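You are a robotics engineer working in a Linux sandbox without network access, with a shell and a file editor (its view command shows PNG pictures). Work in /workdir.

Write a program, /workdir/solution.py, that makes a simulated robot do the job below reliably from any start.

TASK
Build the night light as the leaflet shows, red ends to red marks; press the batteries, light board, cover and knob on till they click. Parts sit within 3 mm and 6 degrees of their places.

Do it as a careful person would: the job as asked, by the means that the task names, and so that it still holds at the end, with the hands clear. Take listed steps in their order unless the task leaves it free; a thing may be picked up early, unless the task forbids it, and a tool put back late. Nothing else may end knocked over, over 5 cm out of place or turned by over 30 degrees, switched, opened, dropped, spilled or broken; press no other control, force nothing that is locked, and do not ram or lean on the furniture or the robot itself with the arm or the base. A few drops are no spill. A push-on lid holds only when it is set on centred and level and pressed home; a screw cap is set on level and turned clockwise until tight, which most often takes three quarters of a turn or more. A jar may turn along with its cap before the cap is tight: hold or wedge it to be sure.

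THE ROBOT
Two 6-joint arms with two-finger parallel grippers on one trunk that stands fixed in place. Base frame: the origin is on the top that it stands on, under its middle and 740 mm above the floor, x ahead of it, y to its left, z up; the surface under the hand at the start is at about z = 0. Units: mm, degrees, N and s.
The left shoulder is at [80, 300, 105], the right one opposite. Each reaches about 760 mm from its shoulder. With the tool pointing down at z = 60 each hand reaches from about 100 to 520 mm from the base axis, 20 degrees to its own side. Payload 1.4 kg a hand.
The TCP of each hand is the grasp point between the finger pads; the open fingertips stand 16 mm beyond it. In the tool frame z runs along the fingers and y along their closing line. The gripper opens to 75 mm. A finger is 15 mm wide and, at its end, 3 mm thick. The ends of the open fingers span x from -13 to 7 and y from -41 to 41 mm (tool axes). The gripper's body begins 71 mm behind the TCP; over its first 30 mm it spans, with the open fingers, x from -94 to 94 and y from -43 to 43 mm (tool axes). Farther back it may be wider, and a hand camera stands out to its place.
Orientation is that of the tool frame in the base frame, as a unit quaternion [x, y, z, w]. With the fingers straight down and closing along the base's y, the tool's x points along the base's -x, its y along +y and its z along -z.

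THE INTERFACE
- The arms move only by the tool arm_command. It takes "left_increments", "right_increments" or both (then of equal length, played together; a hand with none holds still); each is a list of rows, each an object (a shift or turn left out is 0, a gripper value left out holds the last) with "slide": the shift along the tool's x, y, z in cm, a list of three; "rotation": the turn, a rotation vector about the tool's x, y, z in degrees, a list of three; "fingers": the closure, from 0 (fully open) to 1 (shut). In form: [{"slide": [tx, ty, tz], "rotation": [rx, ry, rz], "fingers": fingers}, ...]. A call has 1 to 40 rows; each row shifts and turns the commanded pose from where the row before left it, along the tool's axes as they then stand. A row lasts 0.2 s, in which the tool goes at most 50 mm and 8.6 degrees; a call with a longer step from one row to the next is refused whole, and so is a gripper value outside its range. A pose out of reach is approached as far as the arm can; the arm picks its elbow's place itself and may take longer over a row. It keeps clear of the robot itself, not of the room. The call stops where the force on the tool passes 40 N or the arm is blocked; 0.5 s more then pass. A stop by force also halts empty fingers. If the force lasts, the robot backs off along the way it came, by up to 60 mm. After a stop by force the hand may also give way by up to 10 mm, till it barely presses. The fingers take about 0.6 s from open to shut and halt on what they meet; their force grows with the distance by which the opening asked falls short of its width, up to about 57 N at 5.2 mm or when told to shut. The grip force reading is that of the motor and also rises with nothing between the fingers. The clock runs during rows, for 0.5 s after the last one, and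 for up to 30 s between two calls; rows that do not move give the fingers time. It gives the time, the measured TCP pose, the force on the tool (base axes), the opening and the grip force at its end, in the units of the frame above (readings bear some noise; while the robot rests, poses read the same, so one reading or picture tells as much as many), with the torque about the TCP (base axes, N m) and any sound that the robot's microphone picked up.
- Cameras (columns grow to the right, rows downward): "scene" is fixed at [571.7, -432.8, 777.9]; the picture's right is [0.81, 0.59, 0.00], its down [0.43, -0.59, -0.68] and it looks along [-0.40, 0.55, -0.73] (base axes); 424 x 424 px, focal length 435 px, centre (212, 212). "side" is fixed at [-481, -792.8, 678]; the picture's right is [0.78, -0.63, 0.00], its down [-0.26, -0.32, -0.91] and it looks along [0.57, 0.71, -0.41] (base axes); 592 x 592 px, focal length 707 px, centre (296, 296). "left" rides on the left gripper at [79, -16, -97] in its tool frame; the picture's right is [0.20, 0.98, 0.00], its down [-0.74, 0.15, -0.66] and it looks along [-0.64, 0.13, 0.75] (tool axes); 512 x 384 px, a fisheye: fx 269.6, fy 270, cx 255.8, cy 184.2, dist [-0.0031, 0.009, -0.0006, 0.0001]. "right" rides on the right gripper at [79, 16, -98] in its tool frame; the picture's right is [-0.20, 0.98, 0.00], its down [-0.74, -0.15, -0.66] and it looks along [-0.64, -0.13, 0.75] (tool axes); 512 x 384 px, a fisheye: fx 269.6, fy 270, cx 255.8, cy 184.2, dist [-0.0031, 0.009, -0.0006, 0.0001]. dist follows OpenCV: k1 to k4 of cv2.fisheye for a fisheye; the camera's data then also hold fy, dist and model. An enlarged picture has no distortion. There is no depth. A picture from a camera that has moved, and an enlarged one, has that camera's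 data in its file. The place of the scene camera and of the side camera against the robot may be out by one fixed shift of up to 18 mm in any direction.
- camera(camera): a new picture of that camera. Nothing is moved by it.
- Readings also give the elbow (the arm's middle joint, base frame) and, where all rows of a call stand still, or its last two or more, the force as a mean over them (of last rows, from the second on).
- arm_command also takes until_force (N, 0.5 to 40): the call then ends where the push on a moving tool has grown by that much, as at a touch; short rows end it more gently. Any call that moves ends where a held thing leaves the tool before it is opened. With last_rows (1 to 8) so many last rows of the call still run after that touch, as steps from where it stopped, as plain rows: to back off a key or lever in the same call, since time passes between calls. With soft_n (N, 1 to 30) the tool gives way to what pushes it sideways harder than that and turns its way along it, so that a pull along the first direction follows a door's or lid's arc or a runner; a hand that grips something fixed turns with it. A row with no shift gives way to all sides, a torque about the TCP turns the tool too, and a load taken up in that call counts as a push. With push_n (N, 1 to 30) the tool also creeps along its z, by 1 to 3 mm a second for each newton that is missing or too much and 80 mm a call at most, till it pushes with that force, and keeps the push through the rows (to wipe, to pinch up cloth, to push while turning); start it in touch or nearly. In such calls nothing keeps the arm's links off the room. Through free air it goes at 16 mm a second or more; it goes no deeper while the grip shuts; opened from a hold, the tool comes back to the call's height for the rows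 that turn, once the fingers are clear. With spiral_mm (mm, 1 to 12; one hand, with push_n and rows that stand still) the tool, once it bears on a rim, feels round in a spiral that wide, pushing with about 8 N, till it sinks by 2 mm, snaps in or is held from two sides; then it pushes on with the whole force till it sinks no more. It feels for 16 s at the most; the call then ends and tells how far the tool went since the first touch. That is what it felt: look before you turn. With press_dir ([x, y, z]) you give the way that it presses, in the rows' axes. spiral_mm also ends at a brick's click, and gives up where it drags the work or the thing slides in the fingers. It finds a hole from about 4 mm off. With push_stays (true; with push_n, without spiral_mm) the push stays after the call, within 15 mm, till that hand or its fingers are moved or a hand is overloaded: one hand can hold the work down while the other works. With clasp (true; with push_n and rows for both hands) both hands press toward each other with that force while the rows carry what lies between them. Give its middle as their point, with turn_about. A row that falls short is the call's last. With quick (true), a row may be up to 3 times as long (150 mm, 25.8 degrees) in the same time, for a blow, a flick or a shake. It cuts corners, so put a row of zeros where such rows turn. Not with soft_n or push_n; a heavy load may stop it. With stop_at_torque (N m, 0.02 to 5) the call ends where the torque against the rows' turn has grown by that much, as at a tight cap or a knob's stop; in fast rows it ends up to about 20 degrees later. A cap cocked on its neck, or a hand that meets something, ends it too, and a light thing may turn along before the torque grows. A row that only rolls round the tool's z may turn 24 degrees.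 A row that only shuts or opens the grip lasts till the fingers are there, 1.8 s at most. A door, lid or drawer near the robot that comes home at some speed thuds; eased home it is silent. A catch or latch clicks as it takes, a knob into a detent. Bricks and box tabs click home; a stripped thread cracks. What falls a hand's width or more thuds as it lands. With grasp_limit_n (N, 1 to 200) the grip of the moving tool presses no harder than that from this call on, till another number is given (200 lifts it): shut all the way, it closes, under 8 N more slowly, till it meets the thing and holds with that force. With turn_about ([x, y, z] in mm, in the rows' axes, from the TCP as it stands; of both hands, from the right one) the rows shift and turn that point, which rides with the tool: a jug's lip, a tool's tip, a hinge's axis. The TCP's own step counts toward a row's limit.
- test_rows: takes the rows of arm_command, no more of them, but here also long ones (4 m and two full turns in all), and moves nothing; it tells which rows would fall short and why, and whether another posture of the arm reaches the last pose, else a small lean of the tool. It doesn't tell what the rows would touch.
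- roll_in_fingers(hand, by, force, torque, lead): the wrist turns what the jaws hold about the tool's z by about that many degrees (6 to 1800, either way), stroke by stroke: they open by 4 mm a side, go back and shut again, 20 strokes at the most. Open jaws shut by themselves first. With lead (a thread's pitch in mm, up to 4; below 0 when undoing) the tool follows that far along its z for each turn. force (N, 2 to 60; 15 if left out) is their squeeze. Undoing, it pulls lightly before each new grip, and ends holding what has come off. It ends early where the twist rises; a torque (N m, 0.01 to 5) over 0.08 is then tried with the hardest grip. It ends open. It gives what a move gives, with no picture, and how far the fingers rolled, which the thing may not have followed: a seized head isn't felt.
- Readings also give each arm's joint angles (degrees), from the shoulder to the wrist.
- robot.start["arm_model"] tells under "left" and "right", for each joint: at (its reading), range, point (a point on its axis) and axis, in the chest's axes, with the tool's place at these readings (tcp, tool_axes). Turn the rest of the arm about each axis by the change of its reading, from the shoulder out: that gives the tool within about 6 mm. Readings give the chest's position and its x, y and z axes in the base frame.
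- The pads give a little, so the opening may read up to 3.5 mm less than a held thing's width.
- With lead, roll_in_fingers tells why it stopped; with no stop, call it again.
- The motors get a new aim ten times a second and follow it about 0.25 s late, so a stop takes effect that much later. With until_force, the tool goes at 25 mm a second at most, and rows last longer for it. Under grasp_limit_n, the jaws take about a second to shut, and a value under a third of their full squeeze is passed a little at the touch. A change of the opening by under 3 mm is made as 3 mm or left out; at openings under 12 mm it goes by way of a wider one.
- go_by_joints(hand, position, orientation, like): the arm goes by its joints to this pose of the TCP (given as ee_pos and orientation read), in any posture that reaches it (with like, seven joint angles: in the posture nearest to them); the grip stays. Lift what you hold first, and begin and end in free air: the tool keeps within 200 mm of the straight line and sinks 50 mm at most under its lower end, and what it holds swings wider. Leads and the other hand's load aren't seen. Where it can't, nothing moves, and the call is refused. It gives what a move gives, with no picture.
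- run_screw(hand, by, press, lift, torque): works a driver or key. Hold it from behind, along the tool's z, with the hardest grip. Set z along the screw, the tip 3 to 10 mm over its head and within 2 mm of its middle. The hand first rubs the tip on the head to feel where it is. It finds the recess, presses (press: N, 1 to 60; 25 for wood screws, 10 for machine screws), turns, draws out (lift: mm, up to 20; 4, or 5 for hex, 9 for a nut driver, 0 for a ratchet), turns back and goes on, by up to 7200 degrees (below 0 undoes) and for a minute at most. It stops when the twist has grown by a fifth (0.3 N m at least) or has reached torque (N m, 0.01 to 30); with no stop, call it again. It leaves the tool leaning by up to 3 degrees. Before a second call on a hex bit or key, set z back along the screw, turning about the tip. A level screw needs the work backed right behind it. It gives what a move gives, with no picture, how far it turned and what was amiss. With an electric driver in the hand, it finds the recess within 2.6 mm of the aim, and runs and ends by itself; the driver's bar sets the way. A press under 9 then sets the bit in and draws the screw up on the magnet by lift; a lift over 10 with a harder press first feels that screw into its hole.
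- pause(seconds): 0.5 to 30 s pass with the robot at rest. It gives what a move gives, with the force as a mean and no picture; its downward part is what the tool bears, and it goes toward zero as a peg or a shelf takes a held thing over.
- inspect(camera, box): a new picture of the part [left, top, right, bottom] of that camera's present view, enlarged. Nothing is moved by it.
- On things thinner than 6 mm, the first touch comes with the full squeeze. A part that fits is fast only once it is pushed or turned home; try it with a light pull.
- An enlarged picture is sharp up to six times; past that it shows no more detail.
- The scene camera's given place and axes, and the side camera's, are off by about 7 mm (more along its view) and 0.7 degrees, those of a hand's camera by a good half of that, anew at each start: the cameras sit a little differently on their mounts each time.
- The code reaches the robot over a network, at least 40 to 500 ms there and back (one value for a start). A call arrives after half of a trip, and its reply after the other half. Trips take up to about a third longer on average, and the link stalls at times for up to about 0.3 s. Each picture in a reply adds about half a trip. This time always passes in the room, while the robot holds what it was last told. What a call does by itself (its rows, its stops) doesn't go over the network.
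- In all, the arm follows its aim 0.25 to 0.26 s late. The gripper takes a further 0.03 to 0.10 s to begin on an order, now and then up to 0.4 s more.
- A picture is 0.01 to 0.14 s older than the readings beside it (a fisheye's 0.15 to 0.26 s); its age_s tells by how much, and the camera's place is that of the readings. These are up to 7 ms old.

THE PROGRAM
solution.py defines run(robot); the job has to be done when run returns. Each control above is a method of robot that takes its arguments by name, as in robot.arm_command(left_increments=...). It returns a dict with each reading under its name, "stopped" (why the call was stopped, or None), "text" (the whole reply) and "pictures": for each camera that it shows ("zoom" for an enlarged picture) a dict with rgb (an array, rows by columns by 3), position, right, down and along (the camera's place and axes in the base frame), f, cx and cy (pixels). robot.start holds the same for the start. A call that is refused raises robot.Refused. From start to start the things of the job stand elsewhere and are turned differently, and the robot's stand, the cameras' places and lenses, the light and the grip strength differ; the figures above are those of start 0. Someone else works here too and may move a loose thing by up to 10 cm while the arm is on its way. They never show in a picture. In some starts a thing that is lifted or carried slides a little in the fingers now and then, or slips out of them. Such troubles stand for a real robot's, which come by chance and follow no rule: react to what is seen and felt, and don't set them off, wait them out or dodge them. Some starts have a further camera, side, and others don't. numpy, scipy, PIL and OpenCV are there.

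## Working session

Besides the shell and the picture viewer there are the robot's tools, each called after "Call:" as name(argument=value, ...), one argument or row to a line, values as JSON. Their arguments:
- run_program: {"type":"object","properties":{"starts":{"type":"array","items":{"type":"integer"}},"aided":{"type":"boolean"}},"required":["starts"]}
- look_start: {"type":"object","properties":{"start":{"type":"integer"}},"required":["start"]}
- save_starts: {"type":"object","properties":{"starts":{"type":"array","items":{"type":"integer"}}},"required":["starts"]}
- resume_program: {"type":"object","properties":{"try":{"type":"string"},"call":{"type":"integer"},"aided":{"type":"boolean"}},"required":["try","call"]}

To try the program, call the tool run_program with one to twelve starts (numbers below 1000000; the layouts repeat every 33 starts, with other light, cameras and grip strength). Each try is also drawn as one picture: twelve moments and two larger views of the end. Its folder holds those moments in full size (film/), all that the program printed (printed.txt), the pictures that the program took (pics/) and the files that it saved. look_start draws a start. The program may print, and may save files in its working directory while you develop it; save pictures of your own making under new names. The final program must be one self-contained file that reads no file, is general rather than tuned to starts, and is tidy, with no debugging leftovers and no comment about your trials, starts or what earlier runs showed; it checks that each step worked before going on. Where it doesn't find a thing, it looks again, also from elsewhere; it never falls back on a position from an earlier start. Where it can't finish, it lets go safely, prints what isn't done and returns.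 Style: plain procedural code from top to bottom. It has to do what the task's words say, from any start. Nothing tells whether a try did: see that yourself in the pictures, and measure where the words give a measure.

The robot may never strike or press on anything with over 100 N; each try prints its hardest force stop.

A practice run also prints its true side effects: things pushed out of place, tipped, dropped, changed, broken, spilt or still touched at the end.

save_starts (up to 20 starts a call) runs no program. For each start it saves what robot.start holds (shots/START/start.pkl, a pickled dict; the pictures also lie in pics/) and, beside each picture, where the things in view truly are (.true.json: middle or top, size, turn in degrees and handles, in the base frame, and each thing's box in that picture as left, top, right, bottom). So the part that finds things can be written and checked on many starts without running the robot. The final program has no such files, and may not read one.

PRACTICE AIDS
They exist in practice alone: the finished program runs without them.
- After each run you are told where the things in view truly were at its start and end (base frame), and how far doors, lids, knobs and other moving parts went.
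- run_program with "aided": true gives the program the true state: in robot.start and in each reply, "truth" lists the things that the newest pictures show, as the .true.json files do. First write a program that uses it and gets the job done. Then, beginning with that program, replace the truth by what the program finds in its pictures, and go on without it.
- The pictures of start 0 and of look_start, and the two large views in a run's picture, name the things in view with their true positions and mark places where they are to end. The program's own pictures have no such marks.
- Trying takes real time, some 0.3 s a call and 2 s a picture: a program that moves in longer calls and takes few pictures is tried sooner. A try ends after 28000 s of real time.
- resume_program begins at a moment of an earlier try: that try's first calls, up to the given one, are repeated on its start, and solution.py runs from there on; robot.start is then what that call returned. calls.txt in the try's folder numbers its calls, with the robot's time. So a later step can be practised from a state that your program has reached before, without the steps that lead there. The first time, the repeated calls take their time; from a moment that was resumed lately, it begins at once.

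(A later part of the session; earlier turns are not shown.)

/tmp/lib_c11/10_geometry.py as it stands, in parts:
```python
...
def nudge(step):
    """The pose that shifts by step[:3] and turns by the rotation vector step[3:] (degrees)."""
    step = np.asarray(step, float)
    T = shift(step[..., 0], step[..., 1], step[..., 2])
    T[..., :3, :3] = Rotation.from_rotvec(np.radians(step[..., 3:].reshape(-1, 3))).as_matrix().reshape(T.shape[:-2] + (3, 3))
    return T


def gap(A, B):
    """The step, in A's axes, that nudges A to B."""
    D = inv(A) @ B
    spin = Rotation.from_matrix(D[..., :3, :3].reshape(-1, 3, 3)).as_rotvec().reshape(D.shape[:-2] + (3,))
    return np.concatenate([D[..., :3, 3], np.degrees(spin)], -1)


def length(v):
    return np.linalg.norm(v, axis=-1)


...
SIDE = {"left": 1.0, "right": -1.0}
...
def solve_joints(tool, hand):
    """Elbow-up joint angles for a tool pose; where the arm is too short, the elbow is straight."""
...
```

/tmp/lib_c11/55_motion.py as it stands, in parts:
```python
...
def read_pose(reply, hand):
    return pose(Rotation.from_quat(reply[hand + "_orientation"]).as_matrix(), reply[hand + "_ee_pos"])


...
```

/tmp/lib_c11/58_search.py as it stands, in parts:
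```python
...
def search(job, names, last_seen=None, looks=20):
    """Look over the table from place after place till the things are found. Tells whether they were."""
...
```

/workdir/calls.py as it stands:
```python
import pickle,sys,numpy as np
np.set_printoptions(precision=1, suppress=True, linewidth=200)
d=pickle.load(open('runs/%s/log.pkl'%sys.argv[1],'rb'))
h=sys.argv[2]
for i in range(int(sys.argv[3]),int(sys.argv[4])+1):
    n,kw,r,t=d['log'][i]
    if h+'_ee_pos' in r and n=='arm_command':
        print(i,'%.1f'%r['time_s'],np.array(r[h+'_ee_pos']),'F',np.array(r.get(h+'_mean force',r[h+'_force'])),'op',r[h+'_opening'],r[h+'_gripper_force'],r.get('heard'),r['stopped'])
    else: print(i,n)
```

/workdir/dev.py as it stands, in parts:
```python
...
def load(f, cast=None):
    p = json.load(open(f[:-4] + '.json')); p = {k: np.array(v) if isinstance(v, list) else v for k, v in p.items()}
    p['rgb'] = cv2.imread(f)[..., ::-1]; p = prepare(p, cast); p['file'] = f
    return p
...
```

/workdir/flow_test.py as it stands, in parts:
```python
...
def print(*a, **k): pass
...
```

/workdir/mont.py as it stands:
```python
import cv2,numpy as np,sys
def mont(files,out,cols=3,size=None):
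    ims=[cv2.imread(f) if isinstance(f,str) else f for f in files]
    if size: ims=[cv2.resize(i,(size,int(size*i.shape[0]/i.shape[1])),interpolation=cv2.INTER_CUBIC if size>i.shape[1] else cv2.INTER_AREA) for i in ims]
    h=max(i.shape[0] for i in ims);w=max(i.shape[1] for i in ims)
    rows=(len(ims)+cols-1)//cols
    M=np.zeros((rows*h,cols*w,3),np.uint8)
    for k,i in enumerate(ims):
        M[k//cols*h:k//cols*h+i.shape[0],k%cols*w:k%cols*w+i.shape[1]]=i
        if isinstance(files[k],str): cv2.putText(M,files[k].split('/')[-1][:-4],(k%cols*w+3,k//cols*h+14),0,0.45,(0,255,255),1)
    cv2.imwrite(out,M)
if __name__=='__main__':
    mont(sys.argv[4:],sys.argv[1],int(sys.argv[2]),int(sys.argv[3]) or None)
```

```bash
cd /workdir && cat lib/10_geometry.py
```

```text
"""Builds the night light: two batteries, light board, cover, knob and four panels go onto the lamp base.

All lengths are in mm. A pose is a 4 x 4 matrix; most functions also take stacks of poses.
"""
import re

import cv2
import numpy as np
from scipy.spatial import ConvexHull
from scipy.spatial.transform import Rotation

X, Y, Z = range(3)
UP = np.array([0.0, 0.0, 1.0])


# ---------------------------------------------------------------- poses

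def shift(x=0.0, y=0.0, z=0.0):
    offset = np.stack(np.broadcast_arrays(x, y, z), -1)
    T = np.tile(np.eye(4), offset.shape[:-1] + (1, 1))
    T[..., :3, 3] = offset
    return T


def turn(axis, degrees):
    angle, i, j = np.radians(degrees), (axis + 1) % 3, (axis + 2) % 3
    T = np.tile(np.eye(4), np.shape(angle) + (1, 1))
    T[..., i, i] = T[..., j, j] = np.cos(angle)
    T[..., j, i], T[..., i, j] = np.sin(angle), -np.sin(angle)
    return T


def pose(axes, position):
    T = shift(*position)
    T[:3, :3] = axes
    return T


def inv(T):
    return np.linalg.inv(T)


def apply(T, points):
    return np.asarray(points, float) @ np.swapaxes(T[..., :3, :3], -1, -2) + (T[..., None, :3, 3] if T.ndim > 2 else T[:3, 3])


def nudge(step):
    """The pose that shifts by step[:3] and turns by the rotation vector step[3:] (degrees)."""
    step = np.asarray(step, float)
    T = shift(step[..., 0], step[..., 1], step[..., 2])
    T[..., :3, :3] = Rotation.from_rotvec(np.radians(step[..., 3:].reshape(-1, 3))).as_matrix().reshape(T.shape[:-2] + (3, 3))
    return T


def gap(A, B):
    """The step, in A's axes, that nudges A to B."""
    D = inv(A) @ B
    spin = Rotation.from_matrix(D[..., :3, :3].reshape(-1, 3, 3)).as_rotvec().reshape(D.shape[:-2] + (3,))
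    return np.concatenate([D[..., :3, 3], np.degrees(spin)], -1)


def length(v):
    return np.linalg.norm(v, axis=-1)


def spread(mm, degrees):
    """Covariance of a pose."""
    return np.diag(np.r_[np.broadcast_to(mm, 3), np.broadcast_to(degrees, 3)] ** 2.0)


def ramp(x, low, high):
    return np.clip((x - low) / (high - low), 0.0, 1.0)


# ---------------------------------------------------------------- the arms

SIDE = {"left": 1.0, "right": -1.0}
FOOT = {hand: shift(60, 300 * side, 105) for hand, side in SIDE.items()}
SHOULDER, UPPER, FORE, BEND, WRIST = 20.0, 264.0, 252.25, 13.75, 74.0
WRIST_TO_TCP = shift(44.0, 0, 166.3)
JOINT_RANGE = np.array([(-148, 148), (-88, 118), (24, 175), (-88, 88), (-80, 80), (-118, 118)]).T
DOWN = turn(Y, 180)
PAD = shift(z=10)


def frames(q, hand):
    """Frames of the upper arm, forearm, wrist link, roll housing and tool at the joint angles q."""
    q = np.moveaxis(np.asarray(q, float), -1, 0)
    upper = FOOT[hand] @ turn(Z, q[0]) @ shift(SHOULDER) @ turn(Y, q[1])
    fore = upper @ shift(z=UPPER) @ turn(Y, q[2] - BEND)
    wrist = fore @ shift(z=FORE) @ turn(Y, q[3] + BEND)
    housing = wrist @ shift(z=WRIST) @ turn(X, q[4])
    return upper, fore, wrist, housing, housing @ turn(Z, q[5]) @ WRIST_TO_TCP


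def solve_joints(tool, hand):
    """Elbow-up joint angles for a tool pose; where the arm is too short, the elbow is straight."""
    W = inv(FOOT[hand]) @ tool @ inv(WRIST_TO_TCP)
    swing = np.degrees(np.arctan2(W[..., 1, 3], W[..., 0, 3]))
    M = turn(Z, -swing) @ W
    pitch = np.arctan2(-M[..., 0, 2], -M[..., 2, 2]) + np.pi
    r, z = M[..., 0, 3] - SHOULDER - WRIST * np.sin(pitch), M[..., 2, 3] - WRIST * np.cos(pitch)
    fold = np.arccos(np.clip((r * r + z * z - UPPER ** 2 - FORE ** 2) / (2 * UPPER * FORE), -1, 1))
    lift = np.arctan2(r, z) - np.arctan2(FORE * np.sin(fold), UPPER + FORE * np.cos(fold))
    tilt, roll = -np.arcsin(np.clip(M[..., 1, 2], -1, 1)), np.arctan2(M[..., 1, 0], M[..., 1, 1])
    lift, fold, pitch, tilt, roll = np.degrees([lift, fold, pitch, tilt, roll])
    return np.stack([swing, lift, fold + BEND, pitch - lift - fold - BEND, tilt, roll], -1)


def joint_room(q):
    """Degrees by which the joints stay inside their working ranges."""
    return np.minimum(q - JOINT_RANGE[0], JOINT_RANGE[1] - q).min(-1)


# An arm's errors: joint offsets, the pose of its foot, the sag of four joints, and what is left over at the tool.
ARM_SPREAD = np.r_[2, 2, 2, 3.5, 3, 3, 12, 8, 8, 1, 1.5, 0.3, 0.4, 0.4, 1.5, 1.5, 0.7, 0.7, 0.7, 0.22, 0.22, 0.22]
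OFFSETS, STAND, SAG, LEFT_OVER = slice(0, 6), slice(6, 12), slice(12, 16), slice(16, 22)


def joint_errors(errors, q, hand):
    *links, tool = frames(q, hand)
    weight = tool[..., :3, :] @ [-35, 0, -90, 1]
    levers = [np.cross(link[..., :3, axis], weight - link[..., :3, 3])[..., 2] for link, axis in zip(links, (Y, Y, Y, X))]
    sag = -errors[..., SAG] * np.stack(levers, -1) / 300
    return errors[..., OFFSETS] + np.concatenate([0 * sag[..., :1], sag, 0 * sag[..., :1]], -1)


def true_frames(errors, q, hand):
    """Where the links and the tool truly are when the joints read q."""
    stand = FOOT[hand] @ nudge(errors[..., STAND]) @ inv(FOOT[hand])
    *links, tool = (stand @ link for link in frames(q + joint_errors(errors, q, hand), hand))
    return links + [tool @ nudge(errors[..., LEFT_OVER])]


def true_joints(errors, tool, hand):
    """What the joints must read for the tool to be truly at this pose."""
    stand = FOOT[hand] @ nudge(errors[STAND]) @ inv(FOOT[hand])
    q = solve_joints(inv(stand) @ tool @ inv(nudge(errors[LEFT_OVER])), hand)
    return q - joint_errors(errors, q - errors[OFFSETS], hand)
```

```bash
cd /workdir && python3 - <<'E'
exec(open('/workdir/lib.py').read())
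import glob
d=pickle.load(open('runs/041_start86/log.pkl','rb'))
n,kw,r,t=d['log'][44]
print(len(kw['right_increments']), r['text'][560:1400])
# all short texts in all recent runs
import collections
for f in sorted(glob.glob('runs/0[34]*/log.pkl')):
    d=pickle.load(open(f,'rb'))
    for i,(n,kw,r,t) in enumerate(d['log']):
        tx=r.get('text','')
        m=re.search(r'[^\n]*(reach|as far as)[^\n]*',tx)
        if m and n=='arm_command': print(f[5:-8],i,len(kw.get('left_increments',kw.get('right_increments',[]))),m[0][:330])
E
```

```text
29 bow: [117.1, -84.1, 273.2]
right hand out of reach, approached as far as the arm can: row 28 (row 28: the arm would meet the robot's body; short by 3.0 mm and 1.0 degrees)
right joints allow a turn about the tool's z of: [60.0, -170.0]
chest position: [-0.1, 0.1, 105.1]
chest axes: [[1.0, 0.0, 0.0], [0.0, 1.0, 0.0], [0.0, 0.0, 1.0]]
032_start66 81 7 left hand out of reach, approached as far as the arm can: row 3 (row 3: the arm would meet the robot's body; short by 7.0 mm and 1.0 degrees)
032_start66 82 7 left hand out of reach, approached as far as the arm can: row 1 (row 1: the arm would meet the robot's body; short by 6.0 mm and 1.0 degrees)
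032_start66 208 35 right hand out of reach, approached as far as the arm can: row 4 (row 4: the arm would meet the robot's body; short by 5.0 mm and 0.0 degrees)
032_start66 211 19 right hand out of reach, approached as far as the arm can: row 9 (row 9: joint 4 at its end (1 is at the shoulder); short by 6.0 mm and 0.0 degrees)
032_start70 157 37 right hand out of reach, approached as far as the arm can: row 3 (row 3: the arm would meet the robot's body; short by 5.0 mm and 0.0 degrees)
038_start75 227 7 left hand out of reach, approached as far as the arm can: row 3 (row 3: the arm would meet the robot's body; short by 5.0 mm and 1.0 degrees)
038_start75 239 7 left hand out of reach, approached as far as the arm can: row 2 (row 2: the arm would meet the robot's body; short by 5.0 mm and 1.0 degrees)
038_start75 256 7 left hand out of reach, approached as far as the arm can: row 3 (row 3: the arm would meet the robot's body; short by 6.0 mm and 1.0 degrees)
038_start75 277 7 left hand out of reach, approached as far as the arm can: row 4 (row 4: the arm would meet the robot's body; short by 4.0 mm and 1.0 degrees)
041_start86 44 29 right hand out of reach, approached as far as the arm can: row 28 (row 28: the arm would meet the robot's body; short by 3.0 mm and 1.0 degrees)
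041_start93 118 25 right hand out of reach, approached as far as the arm can: row 24 (row 24: the arm would meet the robot's body; short by 8.0 mm and 1.0 degrees)
041_start94 110 7 left hand out of reach, approached as far as the arm can: row 2 (row 2: joint 6 at its end (1 is at the shoulder); short by 3.0 mm and 1.0 degrees)
041_start94 114 8 left hand out of reach, approached as far as the arm can: row 6 (row 6: joint 4 at its end (1 is at the shoulder); short by 6.0 mm and 0.0 degrees)
041_start94 116 40 left hand out of reach, approached as far as the arm can: row 1 (row 1: joint 4 at its end (1 is at the shoulder); short by 8.0 mm and 2.0 degrees)
041_start94 418 20 left hand out of reach, approached as far as the arm can: row 17 (row 17: joint 4 at its end (1 is at the shoulder); short by 12.0 mm and 2.0 degrees)
041_start94 420 3 left hand out of reach, approached as far as the arm can: row 1 (row 1: joint 4 at its end (1 is at the shoulder); short by 11.0 mm and 0.0 degrees)
```

```bash
cd /workdir && cat > t.py <<'E'
exec(open('/workdir/lib.py').read())
import glob
np.set_printoptions(precision=1, suppress=True, linewidth=200)
def steps(rows): return [nudge(np.r_[np.array(r['slide'])*10, r['rotation']]) for r in rows]
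for run,hand in (('041_start86','right'),('041_start93','right'),('032_start70','right'),('032_start66','left'),('032_start66','right'),('038_start75','left'),('041_start94','left')):
    log=pickle.load(open('runs/%s/log.pkl'%run,'rb'))['log']
    ev=[i for i,(n,kw,r,t) in enumerate(log) if n=='arm_command' and hand+' hand out of reach' in r['text']]
    print('==',run,hand,ev)
    for hyp in ('n-1','n','all','meas'):
        C=read_pose(log[0][2],hand); out=[]; lastev=None
        for i,(n,kw,r,t) in enumerate(log):
            if n!='arm_command' or hand+'_increments' not in kw: continue
            S=steps(kw[hand+'_increments']); m=re.search(r"as far as the arm can: row (\d+)", r["text"])
            k=len(S)
            if m: k={'n-1':int(m[1])-1,'n':int(m[1]),'all':len(S),'meas':0}[hyp]; lastev=i
            for s in S[:k]: C=C@s
            if r['stopped'] or (m and hyp=='meas'): C=read_pose(r,hand)
            if m: out.append('\n     %d: dt=%.1f rows=%d n=%s lag %s'%(i,r['time_s']-[e[2]['time_s'] for e in log[:i] if 'time_s' in e[2]][-1],len(S),m[1],gap(read_pose(r,hand),C)))
            elif lastev and r[hand+'_ee_pos'][2]>90 and not r['stopped']:
                out.append('-> %d %s'%(i,gap(read_pose(r,hand),C))); lastev=None
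        print('  ',hyp,' '.join(out))
E
python3 t.py
```

```text
== 041_start86 right [44]
   n-1 
     44: dt=6.5 rows=29 n=28 lag [-2.1 -2.7 -1.5 -0.8 -0.3  1.5] -> 72 [ 7.8 -8.7 -5.2  0.6 -0.1  2.2]
   n 
     44: dt=6.5 rows=29 n=28 lag [ 3.2  0.3  5.1  0.7  0.3 -1.1] -> 72 [-5.3  5.7  0.3 -0.6 -0.6 -0.6]
   all 
     44: dt=6.5 rows=29 n=28 lag [ 3.2  0.3  5.1  0.7  0.3 -1.1] -> 72 [-5.3  5.7  0.3 -0.6 -0.6 -0.6]
   meas 
     44: dt=6.5 rows=29 n=28 lag [-0. -0.  0.  0. -0. -0.] -> 72 [-1.1 -0.  -2.9 -0.1 -0.4  0.6]
== 041_start93 right [118]
   n-1 
     118: dt=5.7 rows=25 n=24 lag [ 0.8 -0.8  2.5 -0.1  0.2 -0.1] -> 129 [ 0.  -0.4 -1.4 -0.3  0.  -0.1]
   n 
     118: dt=5.7 rows=25 n=24 lag [ 1.8  3.  10.6  1.2  0.2  0.2] -> 129 [-1.2 10.   4.2  0.8  0.1  0.6]
   all 
     118: dt=5.7 rows=25 n=24 lag [ 1.8  3.  10.6  1.2  0.2  0.2] -> 129 [-1.2 10.   4.2  0.8  0.1  0.6]
   meas 
     118: dt=5.7 rows=25 n=24 lag [ 0.  0. -0. -0.  0. -0.] -> 129 [ 0.8  1.2 -3.4 -0.2 -0.1 -0. ]
== 032_start70 right [157]
   n-1 
     157: dt=1.3 rows=37 n=3 lag [ 0.  0.  0. -0.  0. -0.] -> 158 [-10.3   0.3  -0.9  -0.3  -2.   -0.2]
   n 
     157: dt=1.3 rows=37 n=3 lag [ 0.  0.  0. -0.  0. -0.] -> 158 [-10.3   0.3  -0.9  -0.3  -2.   -0.2]
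   all 
     157: dt=1.3 rows=37 n=3 lag [ 0.  0.  0. -0.  0. -0.] -> 158 [-10.3   0.3  -0.9  -0.3  -2.   -0.2]
   meas 
     157: dt=1.3 rows=37 n=3 lag [ 0.  0.  0. -0.  0. -0.] -> 158 [-10.3   0.3  -0.9  -0.3  -2.   -0.2]
== 032_start66 left [81, 82]
   n-1 
     81: dt=1.3 rows=7 n=3 lag [ -23.5 -129.8    2.3   25.1   -2.   -15.4] 
     82: dt=0.9 rows=7 n=1 lag [ -23.5 -129.8    2.3   25.1   -2.   -15.4] -> 85 [ 2.8  7.4 -2.4 -1.1 -0.   1. ]
   n 
     81: dt=1.3 rows=7 n=3 lag [ -25.3 -135.5    1.3   26.3   -2.2  -16.1] 
     82: dt=0.9 rows=7 n=1 lag [ -27.3 -141.2    0.    27.5   -2.3  -16.7] -> 85 [ 2.1 -4.3  1.1  1.3 -0.3 -0.2]
   all 
     81: dt=1.3 rows=7 n=3 lag [ -27.2 -141.1    0.1   27.5   -2.3  -16.7] 
     82: dt=0.9 rows=7 n=1 lag [ -35.6 -163.2   -6.    32.4   -2.8  -19.1] -> 85 [ -0.3 -28.1   6.7   6.2  -0.8  -2.7]
   meas 
     81: dt=1.3 rows=7 n=3 lag [ 0. -0. -0.  0.  0.  0.] 
     82: dt=0.9 rows=7 n=1 lag [ 0. -0. -0.  0.  0.  0.] -> 85 [-12.1 122.4 -60.1 -26.5   1.2  16. ]
== 032_start66 right [208, 211]
   n-1 
     208: dt=1.5 rows=35 n=4 lag [-11.3  -1.4   0.5   0.   -2.8  -0. ] -> 209 [-8.6 -3.4 -0.8  0.3 -2.4  0. ] 
     211: dt=2.5 rows=19 n=9 lag [ 3.7 -1.4  4.5  0.1  0.4 -0.1] -> 212 [ 4.1 -1.9  3.4 -0.3  0.1 -0. ]
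   n 
     208: dt=1.5 rows=35 n=4 lag [-8.5 -1.3  3.3  0.  -2.8 -0. ] -> 209 [-5.8 -3.3  1.9  0.3 -2.4  0. ] 
     211: dt=2.5 rows=19 n=9 lag [-1.3 -1.4  0.4  0.1  0.4 -0.1] -> 212 [-1.  -1.8 -0.6 -0.3  0.  -0. ]
   all 
     208: dt=1.5 rows=35 n=4 lag [73.8 -0.1 82.9  0.  -2.8 -0. ] -> 209 [76.3 -1.3 81.7  0.3 -2.4  0.1] 
     211: dt=2.5 rows=19 n=9 lag [38.9  1.3 32.2 -0.1  1.3 -0.1] -> 212 [39.8  0.2 30.3 -0.5  1.   0. ]
   meas 
     208: dt=1.5 rows=35 n=4 lag [ 0.  0. -0.  0. -0.  0.] -> 209 [-1.3 -2.1  2.9  0.3  0.4  0.1] 
     211: dt=2.5 rows=19 n=9 lag [ 0.  0. -0. -0. -0. -0.] -> 212 [ 0.3 -0.4 -1.  -0.4 -0.3  0.1]
== 038_start75 left [227, 239, 256, 277]
   n-1 
     227: dt=1.4 rows=7 n=3 lag [-22.4 -13.3  32.6   4.9  -4.9   1.5] 
     239: dt=1.2 rows=7 n=2 lag [-21.6  -9.1  28.6   3.9  -4.2   1.2] 
     256: dt=1.5 rows=7 n=3 lag [-23.2 -12.3  31.7   5.   -4.9   1.6] 
     277: dt=1.7 rows=7 n=4 lag [-15.9  -6.9  20.3   3.   -3.4   1.2] -> 280 [ 3.5  1.8 -3.1 -0.4  0.2 -0.3]
   n 
     227: dt=1.4 rows=7 n=3 lag [-26.1 -15.7  37.2   5.7  -5.7   1.7] 
     239: dt=1.2 rows=7 n=2 lag [-29.4 -13.9  37.8   5.4  -5.9   1.6] 
     256: dt=1.5 rows=7 n=3 lag [-34.7 -19.8  45.2   7.3  -7.4   2.1] 
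     277: dt=1.7 rows=7 n=4 lag [-33.7 -17.1  38.7   6.1  -7.    2.2] -> 280 [-11.6  -4.7  17.9   2.7  -3.4   0.8]
   all 
     227: dt=1.4 rows=7 n=3 lag [-29.8 -18.2  41.7   6.4  -6.6   1.8] 
     239: dt=1.2 rows=7 n=2 lag [-41.4 -21.7  50.9   7.7  -8.3   2.2] 
     256: dt=1.5 rows=7 n=3 lag [-50.7 -30.9  62.   10.3 -10.8   2.8] 
     277: dt=1.7 rows=7 n=4 lag [-50.7 -28.   54.6   9.1 -10.3   3.1] -> 280 [-26.4 -12.1  36.5   5.6  -6.7   1.8]
   meas 
     227: dt=1.4 rows=7 n=3 lag [ 0.  0.  0. -0.  0.  0.] 
     239: dt=1.2 rows=7 n=2 lag [ 0.  0.  0.  0. -0. -0.] 
     256: dt=1.5 rows=7 n=3 lag [-0.  0.  0.  0.  0.  0.] 
     277: dt=1.7 rows=7 n=4 lag [ 0.  0. -0.  0. -0. -0.] -> 280 [ 16.7   4.8 -25.4  -3.3   3.6  -1.6]
== 041_start94 left [110, 114, 116, 418, 420]
   n-1 
     110: dt=0.9 rows=7 n=2 lag [ -0.3  75.1  12.8 -17.3  -4.9   3.7] 
     114: dt=1.8 rows=8 n=6 lag [ 7.4  0.3  3.1 -1.8 -0.6  1.1] 
     116: dt=2.5 rows=40 n=1 lag [ 7.8  0.9  3.8 -1.9 -0.9  1.6] -> 117 [-8.1  1.7  8.7  2.   2.1 -0.2] 
     418: dt=4.0 rows=20 n=17 lag [-12.9   2.5  12.2  -0.8   1.8  -1.3] -> 419 [-12.7   9.1  10.   -1.8   2.   -0.2] 
     420: dt=0.7 rows=3 n=1 lag [-12.5   8.9  10.4  -2.    2.   -0.1] -> 421 [ 0.5  0.4 14.4  1.3 -2.2  0.6]
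   n 
     110: dt=0.9 rows=7 n=2 lag [ -0.5  78.2  12.8 -18.   -5.    3.9] 
     114: dt=1.8 rows=8 n=6 lag [ 7.7 -1.3 -1.3 -2.5 -0.7  1.3] 
     116: dt=2.5 rows=40 n=1 lag [ 8.5 -4.9 -8.6 -2.3  1.6  0.7] -> 117 [-10.3  -0.3  -4.5   2.6  -0.5   0.4] 
     418: dt=4.0 rows=20 n=17 lag [-13.2  -8.2 -12.9   4.1   0.   -0.1] -> 419 [-12.8  -2.7 -15.1   3.1   0.3   1.1] 
     420: dt=0.7 rows=3 n=1 lag [-18.1   5.9 -17.7   3.1   0.    1.3] -> 421 [ 14.6   6.2 -19.6  -4.   -0.3   0.6]
   all 
     110: dt=0.9 rows=7 n=2 lag [ -0.9  84.3  12.8 -19.4  -5.3   4.2] 
     114: dt=1.8 rows=8 n=6 lag [ 7.7  3.7  0.7 -3.9 -1.   1.5] 
     116: dt=2.5 rows=40 n=1 lag [  4.8 -10.6  -9.5   8.8  56.7 165.9] -> 117 [-13.3 -15.   -3.8  16.6  44.9 168.3] 
     418: dt=4.0 rows=20 n=17 lag [138.4 -56.4 -28.9  37.1 120.  123.2] -> 419 [126.6 -54.1 -24.6  41.5 130.4 111.9] 
     420: dt=0.7 rows=3 n=1 lag [138.8 -63.   -8.1  42.2 131.  110.8] -> 421 [-278.9 -235.9 -125.2  -34.   -33.4  170. ]
   meas 
     110: dt=0.9 rows=7 n=2 lag [ 0. -0. -0. -0. -0. -0.] 
     114: dt=1.8 rows=8 n=6 lag [0. 0. 0. 0. 0. 0.] 
     116: dt=2.5 rows=40 n=1 lag [ 0.  0.  0. -0. -0. -0.] -> 117 [-0.4 -0.   3.6  0.1  0.4 -0.7] 
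     418: dt=4.0 rows=20 n=17 lag [ 0. -0.  0. -0. -0. -0.] -> 419 [ 0.7  5.5 -2.4 -1.   0.3  1.2] 
     420: dt=0.7 rows=3 n=1 lag [-0. -0.  0.  0.  0.  0.] -> 421 [-4.8  7.6 -3.2 -0.9 -0.8 -0.5]
```

```bash
cd /workdir && cat > t.py <<'E'
exec(open('/workdir/lib.py').read())
import glob
np.set_printoptions(precision=2, suppress=True, linewidth=200)
def steps(rows): return [nudge(np.r_[np.array(r['slide'])*10, r['rotation']]) for r in rows]
A=[]
for f in sorted(glob.glob('runs/04[01]*/log.pkl')+glob.glob('runs/038*/log.pkl')):
    log=pickle.load(open(f,'rb'))['log']
    for hand in SIDE:
        C=read_pose(log[0][2],hand); L=[]
        for i,(n,kw,r,t) in enumerate(log):
            if n!='arm_command' or hand+'_increments' not in kw: continue
            if 'as far as' in r['text']: break
            rows=kw[hand+'_increments']
            for s in steps(rows): C=C@s
            if r['stopped']: C=read_pose(r,hand); continue
            if len(rows)<40 and len(rows)>8 and r[hand+'_ee_pos'][2]>120 and r[hand+'_gripper_force']<1000:
                L.append(np.r_[solve_joints(C,hand)-solve_joints(read_pose(r,hand),hand), length(np.array(r[hand+'_force'])), r[hand+'_gripper_force']>20, r[hand+'_ee_pos'][2]])
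        if L:
            L=np.array(L); A.append(L); e=L[L[:,7]==0]
            print(f[5:-8],hand,len(L),'mean',e[:,:6].mean(0),'max',np.abs(e[:,:7]).max(0)) if len(e) else 0
A=np.vstack(A)
for h in (0,1):
    B=A[A[:,7]==h]; print(h,len(B)); print(np.percentile(np.abs(B[:,:7]),[50,90,99,100],axis=0))
E
python3 t.py | tail -32
```

```text
041_start85 left 34 mean [-0.54 -0.03  0.02 -0.18 -0.32 -0.54] max [2.07 1.07 0.9  1.14 1.86 1.55 4.22]
041_start85 right 32 mean [ 0.14 -0.16  0.13 -0.14  0.02  0.07] max [1.37 0.78 0.75 0.75 1.07 1.07 3.87]
041_start86 left 7 mean [ 0.1  -0.02  0.05 -0.19  0.04 -0.12] max [0.64 0.51 0.43 0.57 0.46 0.56 2.44]
041_start86 right 7 mean [-0.08 -0.12  0.08 -0.04 -0.34 -0.12] max [0.47 0.49 0.34 0.28 0.58 0.41 2.28]
041_start87 left 10 mean [ 0.21 -0.02  0.07 -0.12  0.14  0.15] max [0.74 0.36 0.3  0.3  0.7  0.53 2.55]
041_start87 right 28 mean [ 0.2  -0.22  0.05  0.01  0.11  0.17] max [1.08 0.78 0.75 0.8  0.89 0.68 4.15]
041_start88 left 7 mean [-0.23 -0.26  0.45 -0.21 -0.26 -0.16] max [0.62 0.62 0.92 0.61 0.82 0.49 2.27]
041_start88 right 29 mean [-0.04 -0.16  0.08 -0.06 -0.1  -0.09] max [0.75 0.88 0.72 0.63 1.27 0.75 2.69]
041_start89 left 8 mean [ 0.2  -0.17  0.15 -0.08  0.17  0.24] max [0.5  0.46 0.61 0.29 0.64 0.47 3.81]
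041_start89 right 16 mean [ 0.09 -0.17 -0.07 -0.03 -0.07  0.16] max [0.55 0.73 0.72 0.48 0.54 0.56 6.6 ]
041_start90 left 32 mean [-0.11  0.26 -0.37  0.11  0.02 -0.26] max [1.57 0.95 1.17 0.66 1.49 1.5  2.68]
041_start90 right 7 mean [ 0.51 -0.05  0.24 -0.01  0.45  0.32] max [1.21 0.6  0.63 0.6  1.1  0.61 1.7 ]
041_start91 left 22 mean [ 0.28 -0.12  0.08  0.01  0.15  0.26] max [1.56 0.5  0.53 0.6  1.14 0.79 4.45]
041_start91 right 13 mean [ 0.05 -0.03  0.01 -0.01  0.    0.03] max [0.51 0.67 0.33 0.36 0.53 0.54 2.91]
041_start92 left 14 mean [-0.05  0.17 -0.34  0.13 -0.03 -0.11] max [1.09 1.06 1.46 0.86 0.79 0.83 5.78]
041_start92 right 14 mean [-0.05 -0.13  0.16 -0.2  -0.1  -0.11] max [0.73 0.51 0.55 0.79 0.83 0.84 2.65]
041_start93 left 14 mean [-0.13 -0.12  0.09  0.01 -0.03 -0.08] max [1.09 0.55 0.41 0.68 0.69 0.69 3.26]
041_start93 right 15 mean [ 0.34  0.2  -0.28  0.1   0.27  0.29] max [1.15 0.82 0.83 0.35 0.82 0.68 2.08]
041_start94 left 10 mean [-0.2  -0.    0.09  0.05 -0.16 -0.21] max [1.13 0.4  0.65 0.82 1.3  1.93 2.54]
041_start94 right 4 mean [ 0.09 -0.05 -0.03  0.03  0.03  0.08] max [0.21 0.52 0.21 0.49 0.3  0.41 1.17]
041_start95 left 3 mean [ 0.2   0.3  -0.28  0.11  0.22  0.22] max [0.34 0.39 0.49 0.33 0.38 0.56 1.43]
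041_start95 right 10 mean [ 0.15  0.01 -0.36  0.27  0.01  0.16] max [1.07 0.48 0.72 0.7  0.75 1.05 3.68]
0 647
[[0.23 0.23 0.25 0.22 0.26 0.24 1.21]
 [0.75 0.6  0.68 0.58 0.63 0.64 2.44]
 [1.58 1.07 1.46 1.1  1.36 1.39 5.43]
 [2.08 2.49 4.29 1.75 1.86 1.93 9.04]]
1 127
[[0.16 0.35 0.32 0.35 0.27 0.26 1.36]
 [0.46 0.81 0.84 0.83 0.49 0.5  3.64]
 [0.67 1.27 1.78 1.88 0.9  0.69 7.2 ]
 [0.81 1.9  2.26 2.14 1.01 1.15 8.36]]
```

```bash
cd /workdir && awk '/===== second battery/{f=1} f' runs/041_start94/said.txt | cut -c1-190 | head -40; python3 calls.py 041_start94 left 100 120 | cut -c1-200
```

```text
[85 133s] ===== second battery left score 74 True out [0. 0. 1.] pitch 5
[87 139s]   #33 observe second battery share 1.00 n 122 odd 0 moved [ 1.2 -0.6 -1.4 -0.1  0.4 -0. ]
[89 140s]   #34 observe second battery share 1.00 n 154 odd 1 moved [-0.4 -0.  -0.1 -0.1  0.5  0.2]
[92 145s] closed second battery 12.8 [ 0.2  0.9  0.  -0.1 -0.   0.1]
[94 148s]   #35 held second battery share 1.00 n 82 odd -1 moved [0.2 0.1 0.6 0.3 0.4 0.2]
[97 161s]   #36 observe base share 0.94 n 292 odd 4 moved [-0.6 -2.2  1.2 -0.4 -0.3  0.2]
[98 161s]   #37 held second battery share 0.98 n 80 odd -1 moved [-0.2  0.1  0.3  0.4  0.3  0.3]
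[100 163s]   #38 observe base share 0.95 n 311 odd 1 moved [-0.  -0.2  0.6 -0.1 -0.3  0.1]
[102 166s] try second battery base (0, 0) 0
[103 168s] down second battery [ -0.2  -0.    4.7 -30.5  -0.3  -0.1] [ 0.2 -1.3  3.1]
[110 181s]   STOPPED <re.Match object; span=(335, 363), match='as far as the arm can: row 2'> 12.8
[110 181s]   pressed 36 False [ 0.1  2.3 27.7]
[114 187s]   STOPPED <re.Match object; span=(334, 362), match='as far as the arm can: row 6'> 22.9
[115 187s]   #39 observe second battery share 0.85 n 57 odd 8 moved [ 8.5  3.6  1.3  0.  -7.   4.3]
[115 187s] SETBACK the second battery has not clicked
[115 187s] ===== second battery left score 134 True out [0. 0. 1.] pitch 20
[116 190s]   STOPPED <re.Match object; span=(332, 360), match='as far as the arm can: row 1'> 27.9
[119 200s] SETBACK the left hand found no way
[119 200s] ===== second battery right score 109 True out [0. 0. 1.] pitch 25
[124 213s]   #40 observe second battery share 0.91 n 39 odd 12 moved [17.3  3.7 -8.3  3.3  6.2 -4. ]
[127 216s] SETBACK the right hand found no way
[127 216s] ===== second battery right score 101 True out [0. 0. 1.] pitch 20
[132 223s]   #41 observe second battery share 0.88 n 86 odd 1 moved [ 0.4  1.1 -3.3 -0.1 -0.3 -0.6]
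[135 226s] SETBACK the right hand found no way
[135 226s] ===== second battery left score 90 True out [0. 0. 1.] pitch 30
[139 246s] SETBACK the left hand found no way
[139 246s] ===== second battery left score 83 True out [0. 0. 1.] pitch 15
[141 255s]   #42 observe second battery share 0.89 n 119 odd 6 moved [-0.3 -1.  -1.6  0.2  2.3 -0.7]
[143 257s]   #43 observe second battery share 0.85 n 127 odd 3 moved [ 0.3  0.4 -0.9  0.1  0.5 -0.6]
[147 263s]     unsettled [ 0.4  0.8  2.8 -0.7  0.8  0.8]
[148 264s] closed second battery 12.9 [-0.1  0.8  2.5 -0.3  1.   0.5]
[150 267s]   #44 held second battery share 0.88 n 64 odd -1 moved [ 0.1 -0.1 -0.1 -0.   0.5  0. ]
[152 269s]   #45 UNSEEN base share 0.48 n 150 odd -1 moved [-1.5  0.7  4.5  0.1 -2.2 -1.1]
[170 304s] SETBACK the base is not where it was
[219 406s]   mark base [322.9 282.2] 0.33
[220 406s]   #46 found 0.62 False base share 0.71 n 305 odd 806 moved [ -9.6 -10.8  16.3   1.1  12.8   2.4]
[220 406s]   mark base [ 271.4 -119.2] 0.13
[307 589s]   mark base [308.  295.5] 0.37
[308 589s]   #47 found 0.33 False base share 0.47 n 157 odd -1 moved [ 4.3 -5.2  6.5 -2.3  1.5  0.3]
[308 589s]   mark base [200.2 359.6] 0.17
100 inspect
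101 164.4 [223.1 211.9  51.6] F [-0.2  1.1 -0.3] op 12.8 56.7 None None
102 165.6 [223.4 212.2  51.5] F [-0.  -0.2 -0.6] op 12.8 57.0 None None
103 167.9 [223.7 212.3  41.1] F [ 0.2 -1.3  3.1] op 12.8 57.1 None None
104 169.9 [222.5 211.4  39. ] F [-0.7 -0.   7.2] op 12.8 57.1 None None
105 171.8 [221.9 209.9  36.8] F [ 0.4 -0.4 10. ] op 12.8 57.1 None None
106 173.8 [221.2 209.6  36.3] F [ 0.2  1.8 13.2] op 12.8 57.3 None None
107 175.8 [220.6 209.3  35.8] F [ 1.1  1.7 17.9] op 12.8 57.3 None None
108 177.7 [220.2 208.9  35.4] F [-0.1  2.7 22.2] op 12.8 56.9 None None
109 179.7 [219.6 208.3  34.9] F [ 1.9  1.9 26.4] op 12.8 56.8 None None
110 180.6 [219.5 208.2  34.8] F [ 0.1  2.3 27.7] op 12.8 57.2 None None
111 182.8 [221.2 209.6  40.2] F [ 0.9  0.5 -1.7] op 12.9 56.9 None None
112 184.1 [215.2 206.2  42.2] F [ 0.2  3.2 -1.4] op 12.9 57.6 None None
113 185.3 [215.1 206.3  42.7] F [-0.1  1.  -0.8] op 22.9 0.1 None None
114 187.1 [209.6 203.4  74.2] F [ 0.2  0.5 -1.5] op 22.9 0.1 None None
115 inspect
116 189.6 [209.1 203.3  75. ] F [ 0.   0.3 -0.8] op 27.9 0.0 None None
117 198.3 [202.6 206.1  96.1] F [-2.   1.5 -1.2] op 27.9 0.1 None None
118 199.2 [203.2 206.9  87.7] F [-2.3 -0.6 -1. ] op 27.9 0.1 None None
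119 200.4 [210.1 204.6  81.8] F [-0.8  0.2  0.8] op 27.9 0.0 None None
120 204.8 [232.9 316.8 328.8] F [-0.3  0.2 -3.4] op 27.9 0.1 None None
```

```bash
cd /workdir && rm -f v/*.png; python3 mont.py v/a.png 4 400 runs/041_start94/t03{7,8,9}.jpg runs/041_start94/t04{0,1,2,3,4}.jpg && sed -n '/===== first/,/===== second/p' runs/041_start94/said.txt | head -20 | cut -c1-150
```

```text
[62 90s] ===== first battery left score 136 True out [0. 0. 1.] pitch 0
[64 96s]   #26 observe first battery share 0.97 n 98 odd 14 moved [ 0.3  0.2 -3.1 -1.9  0.8  0.5]
[66 102s]   #27 observe first battery share 0.95 n 116 odd 0 moved [-0.5 -0.5 -0.3 -0.   0.1  0.1]
[68 106s] closed first battery 12.9 [-0.3 -0.  -0.  -0.1 -0.2  0.1]
[70 109s]   #28 held first battery share 0.86 n 76 odd -1 moved [-0.8 -0.1  0.1 -0.3 -0.3  0. ]
[72 115s]   #29 observe base share 0.92 n 403 odd 1 moved [-0.8 -0.2  0.9 -0.   0.   0.3]
[73 115s]   #30 held first battery share 0.92 n 65 odd -1 moved [ 0.2 -0.1  0.2 -0.3 -0.   0.3]
[75 118s]   #31 observe base share 0.94 n 389 odd 5 moved [-1.5 -0.4 -0.1  0.  -0.1  0.3]
[77 120s] try first battery base (0, 0) 0
[78 122s] down first battery [-0.5  0.7  4.   0.1  0.5 -0. ] [ 1.1 -0.3  2.5]
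[80 126s]   pressed 11 True [-0.5  0.2  9.5]
[85 133s]   #32 observe first battery share 0.92 n 117 odd 2 moved [ 0.6  0.4 -0.8 -0.1 -0.8 -0.3]
[85 133s] ===== second battery left score 74 True out [0. 0. 1.] pitch 5
```

View /workdir/v/a.png

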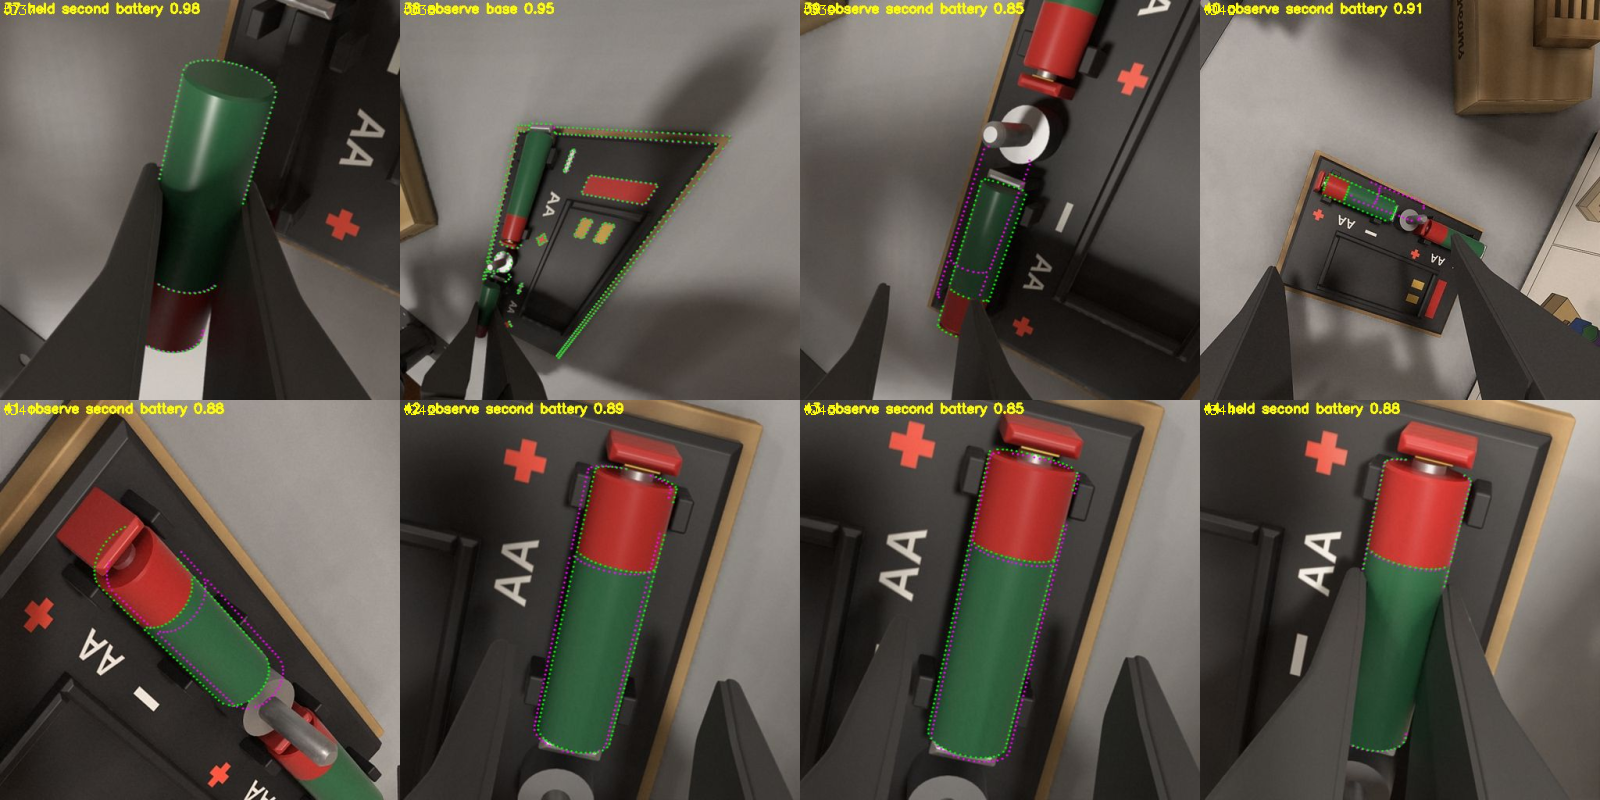

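```bash
cd /workdir && cat > t.py <<'E'
import glob,re,collections
import numpy as np
S=collections.defaultdict(list)
for f in sorted(glob.glob('runs/0[1-4]*/said.txt')):
    if f[5:8] not in ('016','018','032','038','040','041'): continue
    L=open(f).read().split('\n')
    for i,l in enumerate(L):
        m=re.search(r'down (first|second) battery \[([^\]]*)\]',l)
        if m:
            v=[float(x) for x in m[2].split()]
            p=[re.search(r'pressed (\d+) (\w+)',x) for x in L[i+1:i+4]]; p=[x for x in p if x]
            S[int(round(abs(v[3])/10)*10)].append((p[0][2][0]+p[0][1]) + ('' if p[0][2]=='True' else '('+f[5:-9]+')') if p else '-')
for k in sorted(S): print(k,len(S[k]),' '.join(S[k]))
E
python3 t.py; awk '/===== wave/{f=1} f' runs/041_start90/said.txt | tail -42 | cut -c1-170
```

```text
0 89 T11 T11 T11 T11 T11 T11 T11 T16 T11 T11 T16 T11 T11 T11 T11 T11 T11 T11 T11 T11 T11 T11 T11 T11 T11 T11 T11 T11 T11 T16 T16 T16 T11 T11 T11 T16 T11 T11 - T11 T11 T11 T11 T16 T11 T11 T16 T11 T11 T11 T16 T11 T11 T16 T11 T11 T11 T11 T11 T11 T11 T11 T11 T11 T11 T11 T11 T11 T11 T11 T16 T11 T11 T11 T11 T11 T11 T11 T11 T11 T11 T11 T11 T11 T11 T11 T11 T11 T11
10 4 T11 T16 T16 T11
20 4 T21 T11 T16 T21
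30 5 - F36(032_start64) F36(032_start66) T16 F36(041_start94)
[268 466s] ===== mountain right score 103 True out [0. 0. 1.] pitch 40
[271 479s]   #75 observe rack share 0.87 n 145 odd 1 moved [ 6.1 -7.  -8.7 -3.3 -1.4  0.7]
[273 486s]   #76 observe rack share 0.79 n 228 odd 1 moved [ 1.6  1.2  2.9  0.  -0.1 -0.1]
[275 490s] closed mountain 3.1 [1.1 0.5 0.3 0.  0.2 0.3]
[277 492s]   #77 held mountain share 0.93 n 82 odd -1 moved [-0.9 -0.  -0.5  0.   0.2  0. ]
[279 499s]   #78 observe cover share 1.00 n 106 odd 6 moved [-1.   1.4  5.8  0.6 -1.2 -0.2]
[281 501s]   #79 observe cover share 1.00 n 111 odd 2 moved [-0.1  0.6  0.5  0.2 -0.4  0. ]
[282 501s]   #80 held mountain share 0.99 n 90 odd -1 moved [ 0.1 -0.1  0.  -0.  -0.1  0. ]
[284 504s]   #81 observe cover share 1.00 n 101 odd 1 moved [-0.2  0.5  0.9  0.2 -0.3 -0. ]
[287 508s] try mountain cover (0, 0) 1
[288 510s] down mountain [ 7.5  0.8 14.4] [-0.2  0.2 -0.3]
[289 513s]  rocked mountain [0.2 1.2 6.5] [-2.9 -5.9 -2.8]
[290 515s] down mountain [0.8 0.7 4.9] [3.  3.9 0.6]
[291 516s] down mountain [0.4 0.2 4.5] [2.4 3.5 1.2]
[292 518s] down mountain [0.1 1.9 4.5] [-1.9 -2.6 -2.2]
[293 520s] down mountain [-0.5  0.9 -1. ] [-2.5 -3.4 -0.8]
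[297 524s]   #82 observe mountain share 0.88 n 127 odd 2 moved [-0.   1.8 -0.4  0.  -0.1  0.2]
[297 524s] ===== sun right score 102 True out [0. 0. 1.] pitch 45
[299 530s]   #83 observe rack share 0.92 n 186 odd 4 moved [ 0.3 -0.  -1.1 -0.  -0.4  0.6]
[303 536s] closed sun 3.1 [ 0.8 -0.1 -0.2 -0.1  0.   0.2]
[305 538s]   #84 held sun share 0.99 n 109 odd -1 moved [ 0.3  0.2  0.3  0.1 -0.1  0.2]
[307 545s]   #85 observe cover share 1.00 n 56 odd 0 moved [ 0.  -0.4  0.5  0.  -0.1 -0.2]
[309 547s]   #86 observe cover share 1.00 n 56 odd 1 moved [-0.5  0.2 -0.3  0.1  0.1 -0.1]
[310 547s]   #87 held sun share 0.99 n 105 odd -1 moved [ 0.4 -0.1  0.3 -0.  -0.2  0.2]
[312 550s]   #88 observe cover share 1.00 n 50 odd 0 moved [-0.3 -0.1  0.5  0.1 -0.1 -0. ]
[317 556s]     unsettled [ 1.4  0.5  1.4 -0.2  0.1  0.1]
[317 556s] try sun cover (0, 0) 1
[318 558s] down sun [ 8.1  0.6 12.9] [0.7 2.1 0.1]
[319 560s] down sun [ 1.4 -0.   9. ] [2.5 3.5 1.4]
[320 562s] down sun [ 0.5 -0.3  7.9] [-0.1  0.6 -0.9]
[321 563s] down sun [0.6 1.5 5.5] [-1.9 -2.7 -2.1]
[322 565s] down sun [ 0.2  1.1 -1.4] [-2.2 -3.9 -0.8]
[326 570s]   #89 observe sun share 1.00 n 152 odd 2 moved [ 0.7  1.7 -0.2  0.1 -0.2  0.4]
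[329 581s]   #90 observe cover share 1.00 n 46 odd 1 moved [-0.1  0.2 -0.7  0.3 -0.3  0.3]
[330 581s]   #91 UNSEEN wave share 0.00 n 0 odd -1 moved [ 0.  0.  0. -0. -0.  0.]
[332 584s]   #92 UNSEEN wave share 0.00 n 0 odd -1 moved [ 0.  0. -0.  0.  0. -0.]
[334 587s]   #93 UNSEEN wave share 1.00 n 17 odd -1 moved [ 0.4 -0.5 -0.  -0.8 -0.2  0.4]
[336 590s]   #94 UNSEEN wave share 0.00 n 0 odd -1 moved [ 0.  0.  0. -0. -0. -0.]
[362 640s]   fallen wave [(0.017, array([424., 220.,  40.])), (0.013, array([433., 215.,  53.])), (0.01, array([374., 214.,  51.])), (0.01, array([373., 212.,  57.])), (0
[363 640s]   #95 found 0.12 False wave share 1.00 n 10 odd -1 moved [ 1.4 -0.9 -1.4 -0.8 -1.6 -4. ]
[375 664s]   fallen wave [(0.01, array([374., 230.,  36.])), (0.006, array([394., 231.,  40.])), (0.013, array([414., 217.,  39.])), (0.012, array([415., 217.,  33.])), (
[376 664s]   #96 found 0.03 False wave share 0.36 n 5 odd -1 moved [ 1.3  0.  -0.2  1.6  2.5 -4.2]
```

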